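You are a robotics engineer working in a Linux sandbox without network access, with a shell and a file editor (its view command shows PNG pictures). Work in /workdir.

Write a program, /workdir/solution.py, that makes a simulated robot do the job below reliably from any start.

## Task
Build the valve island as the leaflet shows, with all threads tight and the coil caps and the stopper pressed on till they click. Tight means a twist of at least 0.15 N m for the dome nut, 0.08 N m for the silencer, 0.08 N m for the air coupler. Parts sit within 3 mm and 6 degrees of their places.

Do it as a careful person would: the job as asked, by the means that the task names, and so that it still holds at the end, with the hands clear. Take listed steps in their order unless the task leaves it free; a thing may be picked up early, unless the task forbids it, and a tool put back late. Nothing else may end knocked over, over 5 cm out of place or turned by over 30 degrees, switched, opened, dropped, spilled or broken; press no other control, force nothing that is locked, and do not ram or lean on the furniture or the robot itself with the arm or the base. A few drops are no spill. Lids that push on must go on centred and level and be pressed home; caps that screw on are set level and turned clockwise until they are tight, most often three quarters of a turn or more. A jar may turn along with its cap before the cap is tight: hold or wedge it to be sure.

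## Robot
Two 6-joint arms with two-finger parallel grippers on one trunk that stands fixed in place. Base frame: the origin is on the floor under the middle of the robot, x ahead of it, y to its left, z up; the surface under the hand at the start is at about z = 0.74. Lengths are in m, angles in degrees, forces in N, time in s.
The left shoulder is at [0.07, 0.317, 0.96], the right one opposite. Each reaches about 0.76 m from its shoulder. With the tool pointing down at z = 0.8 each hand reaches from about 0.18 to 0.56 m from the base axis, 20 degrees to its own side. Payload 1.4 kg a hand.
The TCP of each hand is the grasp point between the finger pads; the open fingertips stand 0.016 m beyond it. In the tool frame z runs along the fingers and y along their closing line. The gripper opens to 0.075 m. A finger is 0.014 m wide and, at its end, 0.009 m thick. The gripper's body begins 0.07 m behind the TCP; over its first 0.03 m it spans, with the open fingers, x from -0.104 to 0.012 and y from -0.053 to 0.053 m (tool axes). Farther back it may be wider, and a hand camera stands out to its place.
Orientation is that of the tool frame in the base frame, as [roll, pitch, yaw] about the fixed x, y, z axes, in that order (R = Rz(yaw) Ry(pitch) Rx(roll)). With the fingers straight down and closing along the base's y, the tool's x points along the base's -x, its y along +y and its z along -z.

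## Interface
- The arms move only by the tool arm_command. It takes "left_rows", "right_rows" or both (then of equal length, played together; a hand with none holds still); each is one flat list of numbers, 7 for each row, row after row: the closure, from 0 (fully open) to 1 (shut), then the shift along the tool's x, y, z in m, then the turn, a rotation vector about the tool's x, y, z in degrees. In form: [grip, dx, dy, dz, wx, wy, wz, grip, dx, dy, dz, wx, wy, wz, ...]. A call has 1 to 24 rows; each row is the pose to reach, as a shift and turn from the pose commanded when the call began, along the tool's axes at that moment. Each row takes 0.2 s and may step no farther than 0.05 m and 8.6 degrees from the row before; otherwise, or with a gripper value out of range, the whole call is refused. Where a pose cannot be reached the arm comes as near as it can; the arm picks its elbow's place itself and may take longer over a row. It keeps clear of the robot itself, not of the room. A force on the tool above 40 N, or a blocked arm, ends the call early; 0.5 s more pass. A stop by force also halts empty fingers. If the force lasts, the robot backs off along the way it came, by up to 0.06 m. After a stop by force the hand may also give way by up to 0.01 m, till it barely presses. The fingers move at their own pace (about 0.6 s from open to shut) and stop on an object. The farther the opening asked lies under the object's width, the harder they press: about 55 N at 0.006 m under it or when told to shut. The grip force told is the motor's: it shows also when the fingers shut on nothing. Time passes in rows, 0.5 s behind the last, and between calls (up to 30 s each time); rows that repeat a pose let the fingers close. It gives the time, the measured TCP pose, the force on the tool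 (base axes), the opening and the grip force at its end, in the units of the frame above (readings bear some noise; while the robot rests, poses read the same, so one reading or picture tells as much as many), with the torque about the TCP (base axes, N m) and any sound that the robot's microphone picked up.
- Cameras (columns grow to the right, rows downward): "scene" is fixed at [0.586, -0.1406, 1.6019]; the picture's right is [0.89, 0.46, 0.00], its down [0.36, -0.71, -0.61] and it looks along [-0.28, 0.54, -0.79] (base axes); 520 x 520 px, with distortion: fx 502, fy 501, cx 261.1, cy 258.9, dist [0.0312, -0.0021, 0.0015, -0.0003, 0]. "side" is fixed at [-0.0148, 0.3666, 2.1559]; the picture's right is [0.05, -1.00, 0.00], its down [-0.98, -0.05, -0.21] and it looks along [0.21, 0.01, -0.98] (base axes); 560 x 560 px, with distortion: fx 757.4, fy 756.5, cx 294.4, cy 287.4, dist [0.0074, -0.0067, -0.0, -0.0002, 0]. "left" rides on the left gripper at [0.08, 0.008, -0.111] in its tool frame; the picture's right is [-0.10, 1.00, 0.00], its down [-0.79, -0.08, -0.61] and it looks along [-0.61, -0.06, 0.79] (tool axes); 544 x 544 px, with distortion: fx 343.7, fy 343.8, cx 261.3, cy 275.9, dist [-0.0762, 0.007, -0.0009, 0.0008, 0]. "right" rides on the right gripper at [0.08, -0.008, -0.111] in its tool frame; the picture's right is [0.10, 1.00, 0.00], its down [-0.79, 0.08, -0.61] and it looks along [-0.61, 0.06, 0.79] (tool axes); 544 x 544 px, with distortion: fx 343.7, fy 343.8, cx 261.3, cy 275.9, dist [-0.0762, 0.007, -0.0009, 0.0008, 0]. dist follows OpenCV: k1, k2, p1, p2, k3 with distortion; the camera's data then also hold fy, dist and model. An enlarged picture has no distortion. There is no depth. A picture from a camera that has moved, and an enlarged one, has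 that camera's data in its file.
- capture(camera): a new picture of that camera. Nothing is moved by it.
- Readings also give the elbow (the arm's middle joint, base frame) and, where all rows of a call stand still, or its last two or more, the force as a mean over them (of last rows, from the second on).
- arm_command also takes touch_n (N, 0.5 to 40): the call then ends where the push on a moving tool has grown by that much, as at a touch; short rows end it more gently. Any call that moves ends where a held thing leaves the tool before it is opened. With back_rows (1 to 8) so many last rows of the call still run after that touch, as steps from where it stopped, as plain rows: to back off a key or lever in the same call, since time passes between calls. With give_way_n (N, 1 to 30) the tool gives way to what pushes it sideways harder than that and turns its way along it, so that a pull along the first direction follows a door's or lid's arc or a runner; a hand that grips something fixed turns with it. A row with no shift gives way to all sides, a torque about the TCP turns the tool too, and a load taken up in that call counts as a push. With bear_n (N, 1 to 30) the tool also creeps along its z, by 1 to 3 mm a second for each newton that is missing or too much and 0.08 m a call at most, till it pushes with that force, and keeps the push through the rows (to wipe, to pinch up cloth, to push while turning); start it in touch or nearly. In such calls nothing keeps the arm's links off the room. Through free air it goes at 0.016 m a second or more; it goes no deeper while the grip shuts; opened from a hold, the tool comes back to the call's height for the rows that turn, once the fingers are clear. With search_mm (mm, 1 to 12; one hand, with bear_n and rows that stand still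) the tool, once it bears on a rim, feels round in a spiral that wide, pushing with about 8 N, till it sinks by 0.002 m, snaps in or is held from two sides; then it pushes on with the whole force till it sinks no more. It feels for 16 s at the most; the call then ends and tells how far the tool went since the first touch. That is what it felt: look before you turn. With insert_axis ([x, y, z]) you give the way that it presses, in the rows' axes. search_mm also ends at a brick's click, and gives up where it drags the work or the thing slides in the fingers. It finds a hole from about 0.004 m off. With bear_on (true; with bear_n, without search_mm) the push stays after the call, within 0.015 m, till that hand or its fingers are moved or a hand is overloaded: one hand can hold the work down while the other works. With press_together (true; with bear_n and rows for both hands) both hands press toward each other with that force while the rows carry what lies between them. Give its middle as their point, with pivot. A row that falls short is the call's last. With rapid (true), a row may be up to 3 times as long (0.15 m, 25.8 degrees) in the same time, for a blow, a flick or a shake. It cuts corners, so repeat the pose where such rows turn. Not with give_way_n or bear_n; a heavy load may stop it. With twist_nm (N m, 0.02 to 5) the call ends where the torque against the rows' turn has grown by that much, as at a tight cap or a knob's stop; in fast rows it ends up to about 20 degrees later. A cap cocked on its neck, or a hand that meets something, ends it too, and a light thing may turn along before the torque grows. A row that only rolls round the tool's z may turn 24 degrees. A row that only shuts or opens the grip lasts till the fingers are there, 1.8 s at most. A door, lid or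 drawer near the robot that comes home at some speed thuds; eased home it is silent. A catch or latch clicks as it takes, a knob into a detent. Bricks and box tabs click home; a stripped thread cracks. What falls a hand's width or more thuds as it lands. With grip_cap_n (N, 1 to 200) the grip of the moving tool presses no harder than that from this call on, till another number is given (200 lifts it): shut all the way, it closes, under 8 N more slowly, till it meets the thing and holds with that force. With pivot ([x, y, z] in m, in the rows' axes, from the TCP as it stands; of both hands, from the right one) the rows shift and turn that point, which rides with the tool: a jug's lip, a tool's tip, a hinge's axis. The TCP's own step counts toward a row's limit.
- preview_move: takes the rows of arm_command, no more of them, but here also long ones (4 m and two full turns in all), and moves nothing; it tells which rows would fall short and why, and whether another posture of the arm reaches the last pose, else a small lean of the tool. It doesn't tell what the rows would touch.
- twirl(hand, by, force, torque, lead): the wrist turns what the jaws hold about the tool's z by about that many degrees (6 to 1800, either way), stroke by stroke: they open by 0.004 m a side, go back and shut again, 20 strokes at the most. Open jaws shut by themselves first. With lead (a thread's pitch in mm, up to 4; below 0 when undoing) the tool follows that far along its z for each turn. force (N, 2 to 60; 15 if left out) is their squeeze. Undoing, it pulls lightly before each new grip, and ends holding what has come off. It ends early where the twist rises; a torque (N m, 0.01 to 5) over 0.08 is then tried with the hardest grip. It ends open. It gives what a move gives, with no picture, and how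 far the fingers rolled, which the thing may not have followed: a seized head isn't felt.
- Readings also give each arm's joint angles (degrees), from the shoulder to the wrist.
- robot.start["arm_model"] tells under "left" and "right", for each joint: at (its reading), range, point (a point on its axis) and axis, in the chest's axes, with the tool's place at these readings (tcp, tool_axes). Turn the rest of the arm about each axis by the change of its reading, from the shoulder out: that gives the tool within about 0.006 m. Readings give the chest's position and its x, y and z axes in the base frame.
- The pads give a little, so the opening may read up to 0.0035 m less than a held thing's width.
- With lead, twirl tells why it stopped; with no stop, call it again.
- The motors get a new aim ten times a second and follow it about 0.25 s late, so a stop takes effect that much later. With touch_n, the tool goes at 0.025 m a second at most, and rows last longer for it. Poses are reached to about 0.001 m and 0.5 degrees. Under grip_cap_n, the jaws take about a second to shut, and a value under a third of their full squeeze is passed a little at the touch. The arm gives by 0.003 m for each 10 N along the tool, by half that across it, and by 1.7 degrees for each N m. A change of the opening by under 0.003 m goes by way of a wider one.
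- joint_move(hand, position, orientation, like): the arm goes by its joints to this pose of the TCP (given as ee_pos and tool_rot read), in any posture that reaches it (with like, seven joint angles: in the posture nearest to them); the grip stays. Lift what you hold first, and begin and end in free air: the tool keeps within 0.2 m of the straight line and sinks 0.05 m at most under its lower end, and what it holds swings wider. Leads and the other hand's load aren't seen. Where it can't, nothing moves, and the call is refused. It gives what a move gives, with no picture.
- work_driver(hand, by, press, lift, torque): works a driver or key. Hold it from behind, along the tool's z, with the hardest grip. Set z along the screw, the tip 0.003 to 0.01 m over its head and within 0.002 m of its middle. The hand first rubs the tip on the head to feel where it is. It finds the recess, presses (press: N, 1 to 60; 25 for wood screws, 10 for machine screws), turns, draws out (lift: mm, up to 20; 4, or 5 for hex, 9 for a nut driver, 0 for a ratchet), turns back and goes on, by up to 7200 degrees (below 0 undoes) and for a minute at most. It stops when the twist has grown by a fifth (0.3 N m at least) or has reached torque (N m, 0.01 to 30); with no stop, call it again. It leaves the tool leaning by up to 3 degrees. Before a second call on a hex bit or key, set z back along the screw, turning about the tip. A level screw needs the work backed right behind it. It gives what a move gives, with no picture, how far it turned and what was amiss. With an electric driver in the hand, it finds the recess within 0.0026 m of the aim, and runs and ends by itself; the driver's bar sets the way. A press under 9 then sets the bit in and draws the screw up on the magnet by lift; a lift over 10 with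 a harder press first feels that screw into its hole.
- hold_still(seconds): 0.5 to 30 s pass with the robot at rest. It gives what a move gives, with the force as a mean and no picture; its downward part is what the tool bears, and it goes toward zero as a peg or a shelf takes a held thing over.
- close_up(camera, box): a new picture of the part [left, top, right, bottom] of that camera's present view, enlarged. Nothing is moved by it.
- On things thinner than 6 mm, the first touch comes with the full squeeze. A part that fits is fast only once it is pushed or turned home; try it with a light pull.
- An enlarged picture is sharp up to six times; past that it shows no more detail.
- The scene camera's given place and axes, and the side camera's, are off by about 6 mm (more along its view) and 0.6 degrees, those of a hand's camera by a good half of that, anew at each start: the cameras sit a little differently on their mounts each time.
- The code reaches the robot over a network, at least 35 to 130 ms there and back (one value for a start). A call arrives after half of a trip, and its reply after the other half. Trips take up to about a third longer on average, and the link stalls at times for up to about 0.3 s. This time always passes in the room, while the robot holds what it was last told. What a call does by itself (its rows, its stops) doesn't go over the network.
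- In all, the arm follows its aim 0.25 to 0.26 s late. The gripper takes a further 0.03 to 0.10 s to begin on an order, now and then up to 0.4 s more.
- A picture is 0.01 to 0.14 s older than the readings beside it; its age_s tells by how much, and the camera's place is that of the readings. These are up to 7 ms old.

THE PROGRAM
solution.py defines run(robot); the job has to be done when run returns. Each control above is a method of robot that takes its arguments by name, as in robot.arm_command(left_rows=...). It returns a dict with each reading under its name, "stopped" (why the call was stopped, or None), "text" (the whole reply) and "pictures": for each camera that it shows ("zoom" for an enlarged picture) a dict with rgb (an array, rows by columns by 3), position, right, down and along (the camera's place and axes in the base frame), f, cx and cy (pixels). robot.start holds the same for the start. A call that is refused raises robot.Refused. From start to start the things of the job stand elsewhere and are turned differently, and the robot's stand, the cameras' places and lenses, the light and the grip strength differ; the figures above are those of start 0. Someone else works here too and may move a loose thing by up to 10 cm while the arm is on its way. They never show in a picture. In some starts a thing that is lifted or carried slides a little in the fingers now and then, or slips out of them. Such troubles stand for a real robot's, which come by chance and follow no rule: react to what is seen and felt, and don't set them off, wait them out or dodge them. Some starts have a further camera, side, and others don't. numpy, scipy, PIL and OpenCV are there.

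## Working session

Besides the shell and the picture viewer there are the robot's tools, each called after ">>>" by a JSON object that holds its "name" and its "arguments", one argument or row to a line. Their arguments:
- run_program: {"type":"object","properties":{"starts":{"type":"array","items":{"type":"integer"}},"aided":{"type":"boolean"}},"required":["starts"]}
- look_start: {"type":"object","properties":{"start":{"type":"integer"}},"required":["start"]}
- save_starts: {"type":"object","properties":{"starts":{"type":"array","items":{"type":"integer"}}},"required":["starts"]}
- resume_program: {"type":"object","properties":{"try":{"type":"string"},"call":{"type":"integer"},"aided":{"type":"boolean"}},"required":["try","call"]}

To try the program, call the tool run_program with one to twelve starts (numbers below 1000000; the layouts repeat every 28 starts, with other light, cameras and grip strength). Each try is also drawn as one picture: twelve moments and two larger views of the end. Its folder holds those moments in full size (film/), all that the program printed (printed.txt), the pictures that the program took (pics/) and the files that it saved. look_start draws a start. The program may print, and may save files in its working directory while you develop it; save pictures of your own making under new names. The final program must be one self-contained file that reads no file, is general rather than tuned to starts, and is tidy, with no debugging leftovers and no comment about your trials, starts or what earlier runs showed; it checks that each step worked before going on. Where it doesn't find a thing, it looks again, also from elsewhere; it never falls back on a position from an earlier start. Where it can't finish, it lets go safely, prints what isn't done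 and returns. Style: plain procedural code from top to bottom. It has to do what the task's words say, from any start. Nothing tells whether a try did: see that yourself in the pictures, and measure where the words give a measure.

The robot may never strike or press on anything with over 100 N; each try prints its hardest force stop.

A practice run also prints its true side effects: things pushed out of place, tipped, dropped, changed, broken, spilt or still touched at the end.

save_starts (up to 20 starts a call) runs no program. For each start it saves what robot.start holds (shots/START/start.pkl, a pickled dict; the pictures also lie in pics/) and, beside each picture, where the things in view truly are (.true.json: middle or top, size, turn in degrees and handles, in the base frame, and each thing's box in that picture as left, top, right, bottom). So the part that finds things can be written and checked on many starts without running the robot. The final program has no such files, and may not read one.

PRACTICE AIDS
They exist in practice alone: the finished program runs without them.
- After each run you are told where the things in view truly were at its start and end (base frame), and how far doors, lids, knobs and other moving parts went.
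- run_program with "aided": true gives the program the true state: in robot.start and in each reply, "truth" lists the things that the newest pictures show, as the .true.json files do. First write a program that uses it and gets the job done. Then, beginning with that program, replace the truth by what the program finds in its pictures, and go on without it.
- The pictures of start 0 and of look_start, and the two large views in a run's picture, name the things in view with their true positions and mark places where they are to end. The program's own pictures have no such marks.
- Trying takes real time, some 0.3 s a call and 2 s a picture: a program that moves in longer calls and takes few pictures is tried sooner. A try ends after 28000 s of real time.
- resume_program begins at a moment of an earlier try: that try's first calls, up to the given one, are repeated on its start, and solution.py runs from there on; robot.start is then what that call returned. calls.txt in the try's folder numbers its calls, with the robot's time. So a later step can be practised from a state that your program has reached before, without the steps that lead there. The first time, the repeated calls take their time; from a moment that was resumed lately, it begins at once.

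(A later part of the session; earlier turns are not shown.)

```bash
cd /workdir; ls; wc -l src/*.py; cp -r src src_bak9; python dev/sm.py 035 | head -100
```

```text
dev
pics
runs
shots
solution.py
src
src_bak1
src_bak2
src_bak3
src_bak4
src_bak5
src_bak6
src_bak7
src_bak8
start0
   176 src/a_geometry.py
   156 src/b_shapes.py
    42 src/c_colours.py
   356 src/d_vision.py
   161 src/e_calibration.py
   164 src/f_motion.py
   263 src/g_finding.py
   213 src/h_looking.py
   363 src/i_routes.py
   329 src/j_grasps.py
   270 src/k_handling.py
   189 src/k_pushing.py
   251 src/l_mounting.py
   223 src/n_job.py
  3156 total
035_start140 t=344/712/147  open136 | near s s s !130 the fingers missed the nut<take> !132 a pose was out of reach<free_hands,glide> !133 a pose was out of reach<free_hands,glide> !134 a pose was out of reach<free_hands,glide> !135 a pose was out of reach<free_hands,glide> !136 a pose was out of reach<free_hands,glide> !137 a pose was out of reach<free_hands,glide> !138 a pose was out of reach<free_hands,glide>
035_start142 t=2773/4785/905  open97 gas(s s !146 a pose was out of reach<arrive,travel> !146 a pose was out of reach<arrive,travel> !150 the bar is not in the fingers as it was<put_aside,lower_onto> !154 the bar is not in the fingers as it was<put_aside,lower_onto> s !185 the gasket has slid too far in the fingers<fetch> s) gas gas val val(r5) val(r5) bar(e2) nut(15x2318) nut(e4 16x2128) coi(r5) coi(r5 e2) | coil r8 !794 the fingers are held up on their way down<fetch,take> s r23 820  thud !820 the fingers missed the coil<fetch,take> s.. !894 no coil is to be found<> s.. !961 no coil is to be found<> s.. !1024 no coil is to be found<> s !1034 CPU limit<> File "/workdir/dev/rig.py", line 67, in run try:f(Proxy(robot)) ~^^^^^^^^^^^^^^ File "/workdir/runs/035_start142/prog_used.py",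 line 3151, in run finish_seat(cell, seat) ~~~~~~~~~~~^^^^^^^^^^^^ File "/workdir/dev/rig.py", line 37, in <lambda> f=getattr(prog,name);g=lambda *a,**k:w(f,*a,**k);setattr(prog,name,g);globals()[name]=g;return g ~^^^^^^^^^^ File "/workdir/dev/rig.py", line 138, in _ keep('ck%02d'%[s is seat for s in itertools.chain(*S
035_start143 t=2451/4401/404  open88 gas gas(e4) gas(r12) val val(r10) val(r7 s r8) bar(!263 no grasp is open on a bar<> s r28 !284 the fingers missed the bar<fetch,take> s r18) nut(14x2318) nut(16x2146) coi coi(r5) coi(r9) cap cap cap(e10) sil(e4 11x1077) sil(10x1084) cou(s s r21 13x1078) sto 
035_start144 t=2814/4994/524  open140 gas(e4) gas gas(r14) val(r10) val(r7) val(r6) bar(r16 !342 the bar does not go onto its seat<fetch> s e3) nut(s 15x2324) nut(e2 23x2133) coi coi coi cap cap cap(r12) sil(r10 15x1089) sil(r14 !1118 the manifold is not where it was<grip_seated,hover_seated> s 10x1088) cou(s s r7 13x1094) sto 
035_start145 t=2704/4708/462  open94 gas gas(e2) gas val(s) val(r10 !171 stopped in row 9 (left hand): the held thing l<arrive,travel> s !192 stopped in row 8 (left hand): the held thing l<arrive,travel> s) val(r11) bar(r12) nut(16x2346) nut(17x2126) coi(r5) coi(r10) coi cap(e3) cap cap(r11 !805 the fingers missed the cap<fetch,take> s s r13 830  thud !830 stopped in row 11 (left hand): the held thing <arrive,travel> s r39 r10) sil(12x1081) sil(8x1079) cou(r10 s r46 r16 14x1067) sto(r16 s s r18 s s) 
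035_start146 t=2922/4763/965  open173 gas(s s) gas gas(r14) val(r8) val(r11 !253 stopped in row 11 (left hand): the held thing <arrive,travel> s r11) val(r12 e2) bar(s s.. e2) nut(15x2309) nut(16x2127) coi coi(r9) | coil s s.. !827 no coil is to be found<> s.. !900 no coil is to be found<> s.. !976 no coil is to be found<> s.. !1041 no coil is to be found<> s.. !1106 no coil is to be found<> !1106 CPU limit<> File "/workdir/dev/rig.py", line 67, in run try:f(Proxy(robot)) ~^^^^^^^^^^^^^^ File "/workdir/runs/035_start146/prog_used.py", line 3151, in run finish_seat(cell, seat) ~~~~~~~~~~~^^^^^^^^^^^^ File "/workdir/dev/rig.py", line 37, in <lambda> f=getattr(prog,name);g=lambda *a,**k:w(f,*a,**k);setattr(prog,name,g);globals()[name]=g;return g ~^^^^^^^^^^ File "/workdir/dev/rig.py", line 138, in _ keep('ck%02d'%[s is seat for s in itertools.chain(*STEPS)].index(True),dict(cell=light(cell),calls=G ~^^^^
035_start151 t=2295/4141/328  open100 gas gas(e2) gas(!114 stopped in row 5 (right hand): the arm was blo<take,glide> s e3) val val val(r7 e2) bar nut(14x2319) nut(r10 r12 !425 the fingers missed the nut<fetch,take> s r13 r15 r14 22x2157) coi coi(r6) coi(r8) cap cap cap sil(11x1089) sil(8x1078) cou(e3 12x1075) sto(r10 s) 
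035_start153 t=673/1272/304  open109 gas gas(e2) | push r16 s s r27 !130 the fingers missed the gasket<fetch,take> s !142 no grasp is open on a gasket<> s !161 no grasp is open on a gasket<> s !172 no grasp is open on a gasket<> s r29 !188 the fingers missed the gasket<fetch,take> s r35 !202 a pose was out of reach<arrive,travel> s !220 no grasp is open on a gasket<> s r37 !234 a pose was out of reach<arrive,travel> s r35 !250 a pose was out of reach<arrive,travel> s !265 no grasp is open on a gasket<> s !286 no grasp is open on a gasket<> s !297 no grasp is open on a gasket<> s r37 !313 the fingers missed the gasket<fetch,take>
035_start154 t=2381/4424/424  open91 gas(s) gas(e2) gas val val val(r9) bar nut(22x2318) nut(r10 e2 17x2128) coi coi coi(r6) cap cap cap sil(10x1080) sil(e2 8x1085) cou(!998 the fingers are held up on their way down<screw_in,grip_seated> s 16x1093) sto 
035_start159 t=2384/4541/421  open93 gas gas(e2) gas val(!131 stopped in row 4 (left hand): the held thing l<take,glide> s) val val(r6 s) bar(!232 no grasp is open on a bar<> s r26 !253 the fingers missed the bar<fetch,take> s r34 e9) nut(23x2330) nut(r11 s s 16x2130) coi coi coi cap cap cap(e2) sil(11x1076) sil(r16 9x1079) cou(11x1085) sto 
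035_start166 t=2675/4931/434  open99 gas(s e2) gas(r15) gas(r18) val val(r12) val(r16) bar(!365 the bar does not go onto its seat<fetch> s) nut(21x2317) nut(22x2147) coi coi(r5) coi(r6) cap(e2) cap(e4) cap sil(9x1080) sil(r11 9x1093) cou(13x1065) sto(r25) 
035_start167 t=1136/1665/367  open53 gas(e3) gas gas(r12 e2) val val val(r8 e2) | bar r34 r35 r36 r37 r38 r33 r33 r36 r35 r36 r34 r36 r36 r37 r36 r36 r35 r36 r37 r36 r37 r36 r38 r37
```

```bash
cd /workdir; cat src/f_motion.py src/n_job.py
```

```text
# ---------------------------------------------------------------- moving the soft arms
#
# A joint rests off its command by a bias and by its friction. A second filter learns both for each arm,
# with the shifts that the controller adds to its aim, and each row is commanded that much beyond its goal.

LAG_USUAL = np.r_[np.zeros(15), np.array([0.33, 0.6, 0.45, 0.62, 0.62, 0.52]) * DEG, np.array([0.06, 0.05, 0.1]) * DEG]
LAG_DOUBT = np.r_[np.full(3, 5 * MM), np.full(3, 0.5 * DEG), np.array([0.1, 0.3, 0.3, 0.3, 0.3, 0.3, 0.06, 0.1, 0.5]) * DEG,
                  np.array([0.12, 0.35, 0.25, 0.2, 0.2, 0.2, 0.03, 0.04, 0.1]) * DEG]
LAG_LIMIT = np.r_[np.full(6, np.inf), np.full(6, 1.3 * DEG), 2.5 * LAG_DOUBT[12:]]
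AIM_LOST = np.diag(np.r_[np.full(3, 10 * MM), np.full(3, 1.5 * DEG)]) ** 2
AIM_SCATTER = np.diag(np.r_[0.5 * MM, 0.5 * MM, 0.75 * MM, np.full(3, 0.15 * DEG)]) ** 2
PRESLIDING = 0.13 * DEG
WRIST_DELAY = np.array([0, 0, 0, 1, 1, 1]) * 0.4
SETTLING_TIME = 1.15
NO_PUSH = np.zeros(6)
FREE_AIR_FORCE = 11


def lag_terms(q, lean):
    """The lag of each joint behind its command is this matrix times the arm's lag parameters."""
    load = np.diag(weight_torque(q))[:, 1:4]
    return np.hstack([np.zeros((6, 6)), np.eye(6), load, -np.diag(lean), -abs(load) * np.reshape(lean, (6, 1))])


def new_arm(hand, start):
    q = joints_read(start, hand)
    return Record(q=q, aim=forward(hand, q), lean=np.zeros(6), run_in=np.zeros(6),
                  opening=FULL_OPENING, width=start[hand + "_gripper_width"], easy_elbow=40 * DEG,
                  lag=LAG_USUAL.copy(), lag_doubt=np.diag(LAG_DOUBT) ** 2, mount=camera_mount(hand),
                  force=np.zeros(3), moment=np.zeros(3), calibrated=False, load=np.zeros((0, 3)))


def aim_gap(arm, hand, lean):
    """How far the aim that would explain the joints' rest lies from the supposed one, along and about the base axes."""
    implied = forward(hand, arm.q - lag_terms(arm.q, lean) @ arm.lag)
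    return np.r_[(implied - arm.aim)[:3, 3], unshift(implied @ inverse(arm.aim))[3:]]


def learn_lag(arm, hand, free):
    """Compares where the joints came to rest with their command, and judges from that which way they lean."""
    J, gap = jacobian(hand, arm.q), aim_gap(arm, hand, arm.lean)
    to_joints = np.linalg.pinv(J, 0.01)
    friction = -lag_terms(arm.q, np.ones(6))[:, 15:] @ arm.lag[15:]
    A = np.hstack([np.eye(6), J @ lag_terms(arm.q, arm.lean)[:, 6:]])
    noise = AIM_SCATTER + J @ np.diag(0.05 * DEG + friction * np.exp(-arm.run_in / (0.35 * DEG))) ** 2 @ J.T
    if free and gap @ np.linalg.solve(A @ arm.lag_doubt @ A.T + noise, gap) > 20:
        free = (abs(to_joints @ aim_gap(arm, hand, np.zeros(6))) > friction + 0.5 * DEG).any()
        arm.lag_doubt[:3, :3] += AIM_LOST[:3, :3] * (1 if free else 0.04)
        arm.lag_doubt[:6, :6] += np.diag(gap ** 2) * free
    if free:
        gain = arm.lag_doubt @ A.T @ np.linalg.inv(A @ arm.lag_doubt @ A.T + noise)
        arm.lag = np.clip(arm.lag + gain @ gap, LAG_USUAL - LAG_LIMIT, LAG_USUAL + LAG_LIMIT)
        arm.lag_doubt = arm.lag_doubt - gain @ A @ arm.lag_doubt
        arm.aim = pose(shift(arm.lag[:6])[:3, :3] @ arm.aim[:3, :3], arm.aim[:3, 3] + arm.lag[:3])
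        arm.lag[:6] = 0
    felt = np.clip(-to_joints @ aim_gap(arm, hand, np.zeros(6)) / np.maximum(friction, 0.1 * DEG), -1, 1)
    arm.run_in = arm.run_in * free
    arm.lean = np.where(arm.run_in > 0.6 * DEG, arm.lean, felt)


def take_readings(cell, reply):
    cell.clock = reply["clock"] - time.process_time()
    cell.sounds += reply["text"].partition("heard:")[2].partition("\n")[0]
    for hand, arm in cell.arms.items():
        q = joints_read(reply, hand)
        age_calibration(cell, hand, norm(q - arm.q))
        arm.q, arm.width = q, reply[hand + "_gripper_width"]
        arm.force = np.array(reply.get(hand + "_mean force", reply[hand + "_ft_force"]))
        arm.moment = np.array(reply[hand + "_moment"])


def lose_aim(cell, hand):
    """After a stop, or a move that the robot made by itself, its aim is only known to be near the tool."""
    arm = cell.arms[hand]
    arm.lean, arm.run_in = np.zeros(6), np.zeros(6)
    arm.aim = forward(hand, arm.q - lag_terms(arm.q, arm.lean) @ arm.lag)
    arm.lag_doubt[:6, :6] += AIM_LOST


def trouble(arm, text):
    """The mishap for a move that went wrong; an arm that was stretched out at the time will shun that more."""
    if arm.q[2] < STRETCHED:
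        arm.easy_elbow = min(arm.easy_elbow + 5 * DEG, 55 * DEG)
    return RuntimeError(text)


def row(q, opening=None, push=NO_PUSH):
    """One row of a move: joint readings to reach, the fingers' opening, and a force and torque to exert."""
    return Record(q=q, opening=opening, push=push)


def drive(cell, hand, rows, free=True, **options):
    """Plays rows; free tells that they end touching nothing. Gives whether twist_nm ended them; other stops are mishaps."""
    arm = cell.arms[hand]
    q, lean, run_in, last, opening = arm.q, arm.lean, arm.run_in, arm.aim, arm.opening
    steps = []
    for r in rows:
        step = r.q - q
        run_in = np.where(step * lean >= 0, run_in, 0) + abs(step)
        q, lean = r.q, np.clip(lean + step / PRESLIDING, -1, 1)
        command = q - lag_terms(q, lean) @ arm.lag + WRIST_DELAY * step * (r is not rows[-1])
        if r.push.any():
            command = command + jacobian(hand, q).T @ r.push / STIFFNESS
        goal = forward(hand, np.clip(bent(command, max(command[2], LOWEST[2])), LOWEST, HIGHEST))
        opening = opening if r.opening is None else r.opening
        gap = unshift(inverse(last) @ goal)
        n = int(max(norm(gap[:3]) / 0.049, norm(gap[3:]) / (8.5 * DEG))) + 1
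        steps += [(last @ shift(gap * (k + 1) / n), opening) for k in range(n)]
        last = goal
    travel = norm(q - arm.q)
    for some in np.array_split(range(len(steps)), (len(steps) + 23) // 24):
        numbers, back, began = [], inverse(arm.aim), cell.clock
        for goal, opening in steps[some[0]:some[-1] + 1]:
            x = unshift(back @ goal)
            numbers += [np.clip(1 - opening / FULL_OPENING, 0, 1), *x[:3], *(x[3:] / DEG)]
        reply = cell.robot.arm_command(**{hand + "_rows": [float(x) for x in numbers]}, **options)
        take_readings(cell, reply)
        way = (goal - arm.aim)[:3, 3]
        carry = np.eye(len(arm.lag))
        carry[:3, 3:6] = np.cross(way, np.eye(3))
        arm.lag_doubt = carry @ arm.lag_doubt @ carry.T
        arm.aim, arm.opening = goal, opening
        if reply["stopped"] or "out of reach" in reply["text"]:
            lose_aim(cell, hand)
            if "twist_nm" in options and reply["stopped"] and "left the tool" not in reply["stopped"]:
                return True
            raise trouble(arm, reply["stopped"] or "a pose was out of reach")
        cell.extra = cell.clock - began - 0.2 * len(numbers) / 7
        if cell.extra > SETTLING_TIME:
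            arm.lag_doubt[:3, :3] += np.eye(3) * min(MM + 0.03 * norm(way), 0.01) ** 2
    arm.lean, arm.run_in = lean, run_in
    arm.lag_doubt += np.diag(np.r_[np.full(3, 0.2 * MM), np.zeros(3), np.full(6, 0.08 * DEG * np.sqrt(travel + 0.02)), np.zeros(12)]) ** 2
    learn_lag(arm, hand, free and arm.force[2] < 3 and norm(arm.force) < FREE_AIR_FORCE)
    return False


def straight(cell, hand, start, end, steps):
    """Joint readings along a straight line between two true tool poses; steps are fractions of the way."""
    turning = unshift(inverse(start) @ end)[3:]
    poses = np.array([pose(start[:3, :3] @ shift([0, 0, 0, *turning * k])[:3, :3], start[:3, 3] + (end - start)[:3, 3] * k)
                      for k in [0.0, *steps]])
    lean = np.clip(np.diff(joints_for(cell, hand, poses), axis=0) / PRESLIDING, -1, 1)
    return list(joints_for(cell, hand, poses[1:], lean))


def paced(length, first, top, last):
    """Fractions of a way for rows whose steps grow from first up to top and shrink again to last."""
    marks, step = [0.0], first / 2
    while marks[-1] < length:
        step = min(2 * step, top, max(last, (length - marks[-1]) / 2.2))
        marks.append(marks[-1] + step)
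    return np.array(marks[1:] or [1.0]) / (marks[-1] or 1.0)


def swing(hand, start, end):
    """Joint readings on the direct way between two postures, one for each row."""
    poses = [forward(hand, start + (end - start) * k / 6) for k in range(7)]
    gaps = np.array([unshift(inverse(a) @ b) for a, b in zip(poses, poses[1:])])
    n = int(6 * max(norm(gaps[:, :3]).max() / 0.045, norm(gaps[:, 3:]).max() / (7.8 * DEG))) + 1
    if min(start[2], end[2]) < STRETCHED:
        n = max(n, int(abs(end[2] - start[2]) / (5 * DEG)) + 1)
    return [start + (end - start) * (k + 1) / n for k in range(n)]


# ---------------------------------------------------------------- the leaflet

def step(kind, places, height, entry, rest=0, lead=0.0):
    """Parts of one kind: their poses on the manifold, and how far above them they meet their pins or holes, and their threads.

    Half hidden by the fingers, a part looks farther from the camera than it is, by lead.
    """
    return [Record(kind=kind, pose=pose(p=np.array([x, y, height]) * MM), entry=entry * MM, rest=rest * MM, lead=lead * MM) for x, y in places]


STEPS = [step("gasket", [(x, -12) for x in STATIONS], PLATE, 12),
         step("valve", [(x, -12) for x in STATIONS], PLATE + 3, 9.5, lead=0.4),
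         step("bar", [(0, -12)], 57, 15),
         step("nut", STUDS, 65, 7.1, 5.9, lead=0.4),
         step("coil", [(x, 25) for x in STATIONS], 39, 35, lead=1.7),
         step("cap", [(x, 25) for x in STATIONS], 65, 10, lead=1.1),
         step("silencer", VENTS, PLATE - 6, 7, 3, lead=1.0),
         step("coupler", [AIR_IN], PLATE - 6, 7.6, 3, lead=0.5),
         step("stopper", [FITTING], 26.5, 13, lead=1.3)]
SEATS = list(itertools.chain(*STEPS))
PATIENCE = 800


def occupant(cell, seat):
    """The part that is on a seat, if any."""
    return next((t for t in cell.things if t.kind == seat.kind and t.seat is not None and norm((t.seat - seat.pose)[:2, 3]) < 5 * MM), None)


def is_done(cell, seat):
    return occupant(cell, seat) is not None and occupant(cell, seat).fast


def loose_parts(cell, kind):
    return [t for t in cell.things if t.kind == kind and t.seat is None]


def surroundings(cell, thing):
    """The obstacles as they will stand when a part's turn comes."""
    earlier = list(itertools.takewhile(lambda seat: seat.kind != thing.kind, SEATS))
    gone = [t for t in cell.things if any(t.kind == seat.kind for seat in earlier)]
    built = [columns_of(Record(kind=seat.kind, pose=manifold_pose(cell) @ seat.pose)) for seat in earlier]
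    return np.vstack([obstacles(cell, [thing] + gone)] + built)


def adopt(cell, seat):
    """A part that is taken for loose but stands square on a seat becomes that seat's, yet to be checked."""
    driven = seat.kind in THREADED + PRESSED
    for thing in loose_parts(cell, seat.kind):
        own = inverse(manifold_pose(cell)) @ thing.pose
        offset, yaw = (own - seat.pose)[:3, 3], np.arctan2(own[1, 0], own[0, 0])
        if norm(offset[:2]) < 3 * MM and own[2, 2] > 0.99 and offset[2] < (seat.entry + MM if driven else 2 * MM):
            if driven or np.cos(yaw * MODELS[seat.kind].symmetry) > 0.98:
                thing.seat = pose(turn(2, yaw if driven else np.round(yaw / np.pi) * np.pi), seat.pose[:3, 3] + UP * np.clip(offset[2], 0, seat.rest))
                return thing
    return None


def free_hands(cell):
    """Lets go of a part on its seat, draws the hands up, and sets a loose part down."""
    if cell.holder is not None:
        work_fingers(cell, cell.holder, 0)
    if cell.holder is not None and cell.arms[cell.holder].width < 3 * MM:
        cell.arms[cell.holder].load, cell.holder = np.zeros((0, 3)), None
    if cell.holder is not None and cell.handled.seat is not None:
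        let_go(cell, cell.holder, cell.handled)
    for hand, arm in cell.arms.items():
        if arm.opening == 0 and hand != cell.holder:
            work_fingers(cell, hand, min(arm.width + 10 * MM, FULL_OPENING))
        if tool_pose(cell, hand)[2, 3] < TABLE + 0.1:
            glide(cell, hand, [backed_off(tool_pose(cell, hand), HOVER)], last=0.015)
    if cell.P[MANIFOLD, MANIFOLD][0, 0] > (10 * MM) ** 2:
        regain_manifold(cell)
    if cell.holder is not None:
        put_aside(cell, cell.handled)


def recover(cell):
    """After a mishap: frees the hands, forgets where the parts near it were, and looks anew."""
    free_hands(cell)
    if cell.handled is not None:
        place = middle_of(cell.handled)
        cell.things = [t for t in cell.things if t.seat is not None or t.kind not in WANTED or norm(middle_of(t) - place) > 0.08]
    loosen_manifold(cell, 2 * MM)
    survey(cell)


def recheck(cell):
    """Looks again at the gaskets and coils that nothing holds down yet, for a mishap may have pulled one off."""
    for seat in SEATS:
        stack = [t for t in cell.things if t.seat is not None and norm((t.seat - seat.pose)[:2, 3]) < MM]
        if seat.kind in ("gasket", "coil") and is_done(cell, seat) and len(stack) == 1:
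            check_seat(cell, None, stack[0], seat)


def bring_nearer(cell, thing):
    """Moves a stranded part by a poor grasp, or else pushes it; gives False if neither is open."""
    onward = functools.partial(onward_costs, cell, next(seat for seat in SEATS if seat.kind == thing.kind))
    plan = plan_relay(cell, thing, onward)
    if plan.cost == np.inf or plan.grasp.cost > POOR_GRASP:
        return push_part(cell, thing)
    if take(cell, plan):
        put_aside(cell, thing, onward)
    return True


def gather(cell):
    """While the bar is still free to push with, finds all parts, and brings up those that no grasp will suit when their turn comes."""
    left_alone, upset, sought = [], False, False
    complete = lambda: all(shortfall(cell, kind) <= 0 for kind in WANTED)
    cell.tried = []
    for attempt in range(10):
        try:
            if upset:
                recover(cell)
            upset = False
            if not sought and not complete():
                sought = True
                search(cell, survey(cell), complete, 14)
            parts = [t for kind in WANTED if kind != "bar" for t in loose_parts(cell, kind) if all(t is not other for other in left_alone)]
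            thing = next((t for t in parts if stranded(cell, t)), None)
            if thing is None:
                return
            if not bring_nearer(cell, thing):
                left_alone.append(thing)
        except (RuntimeError, cell.robot.Refused) as mishap:
            print(f"gathering: {mishap}")
            upset = True
    free_hands(cell)


def fetch(cell, seat):
    """Takes a loose part a step toward a seat; gives it once it has entered there, still held."""
    if not loose_parts(cell, seat.kind):
        search(cell, survey(cell), lambda: loose_parts(cell, seat.kind), 20)
    if not loose_parts(cell, seat.kind):
        raise RuntimeError(f"no {seat.kind} is to be found")
    plan = plan_move(cell, loose_parts(cell, seat.kind), seat)
    if plan is None or plan.cost > 2 * STRANDED:
        thing = loose_parts(cell, seat.kind)[0] if plan is None else plan.thing
        if stranded(cell, thing) and push_part(cell, thing):
            return None
    if plan is None:
        raise RuntimeError(f"no grasp is open on a {seat.kind}")
    if not take(cell, plan):
        return None
    if plan.seat is None:
        return put_aside(cell, plan.thing, functools.partial(onward_costs, cell, seat))
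    enter(cell, plan, seat)
    return plan.thing


def work_on(cell, seat):
    """Does the next thing that a seat needs: finds a part, moves it nearer, or fits and fastens it."""
    cell.sounds = ""
    thing = occupant(cell, seat) or adopt(cell, seat) or fetch(cell, seat)
    if thing is None:
        return
    cell.handled, hand = thing, cell.holder
    if thing.kind in THREADED:
        if hand is not None:
            start_thread(cell, hand, thing)
        hand = screw_in(cell, hand, thing, seat)
    elif hand is not None:
        press_home(cell, hand, over_seat(cell, thing.seat, 0), (8, 12) if thing.kind in PRESSED else (3,))
        let_go(cell, hand, thing)
    elif thing.kind in PRESSED:
        hand = push_top(cell, thing)
        thing.presses += 1
    thing.fast = thing.kind not in PRESSED or clicked(cell) or thing.presses > 1
    check_seat(cell, hand, thing, seat)


def finish_seat(cell, seat):
    """Works on a seat, and on any earlier one that has come undone, till it is done or too many tries have failed."""
    upset, mishaps, began = False, 0, cell.clock
    cell.tried = []
    for attempt in range(24):
        try:
            if upset:
                recover(cell)
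                if mishaps % 4 == 2:
                    recheck(cell)
            upset = False
            work_on(cell, next(seat for seat in SEATS if not is_done(cell, seat)))
        except (RuntimeError, cell.robot.Refused) as mishap:
            print(f"{seat.kind}: {mishap}")
            upset, mishaps = True, mishaps + 1
        if is_done(cell, seat):
            return
        if mishaps > 12 or cell.clock - began > PATIENCE:
            break
    raise RuntimeError(f"the {seat.kind} could not be fitted")


def withdraw(cell):
    """Frees the hands and folds the arms away, as far as that goes."""
    for attempt in range(3):
        try:
            free_hands(cell)
            for hand in SIDE:
                park(cell, hand)
            return
        except (RuntimeError, cell.robot.Refused) as mishap:
            print(f"withdrawing: {mishap}")
            cell.P[MANIFOLD, MANIFOLD] = np.diag([5 * MM, 5 * MM, 2 * DEG]) ** 2


def run(robot):
    cell = new_cell(robot)
    try:
        get_bearings(cell)
        take_inventory(cell)
        for seat in SEATS:
            if seat is SEATS[0] or seat.kind == "bar":
                gather(cell)
            finish_seat(cell, seat)
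    except (RuntimeError, robot.Refused) as mishap:
        print(f"Giving up: {mishap}")
    withdraw(cell)
    missing = [seat.kind for seat in SEATS if not is_done(cell, seat)]
    print("Not done: " + ", ".join(missing) if missing else "The valve island is built.")
```

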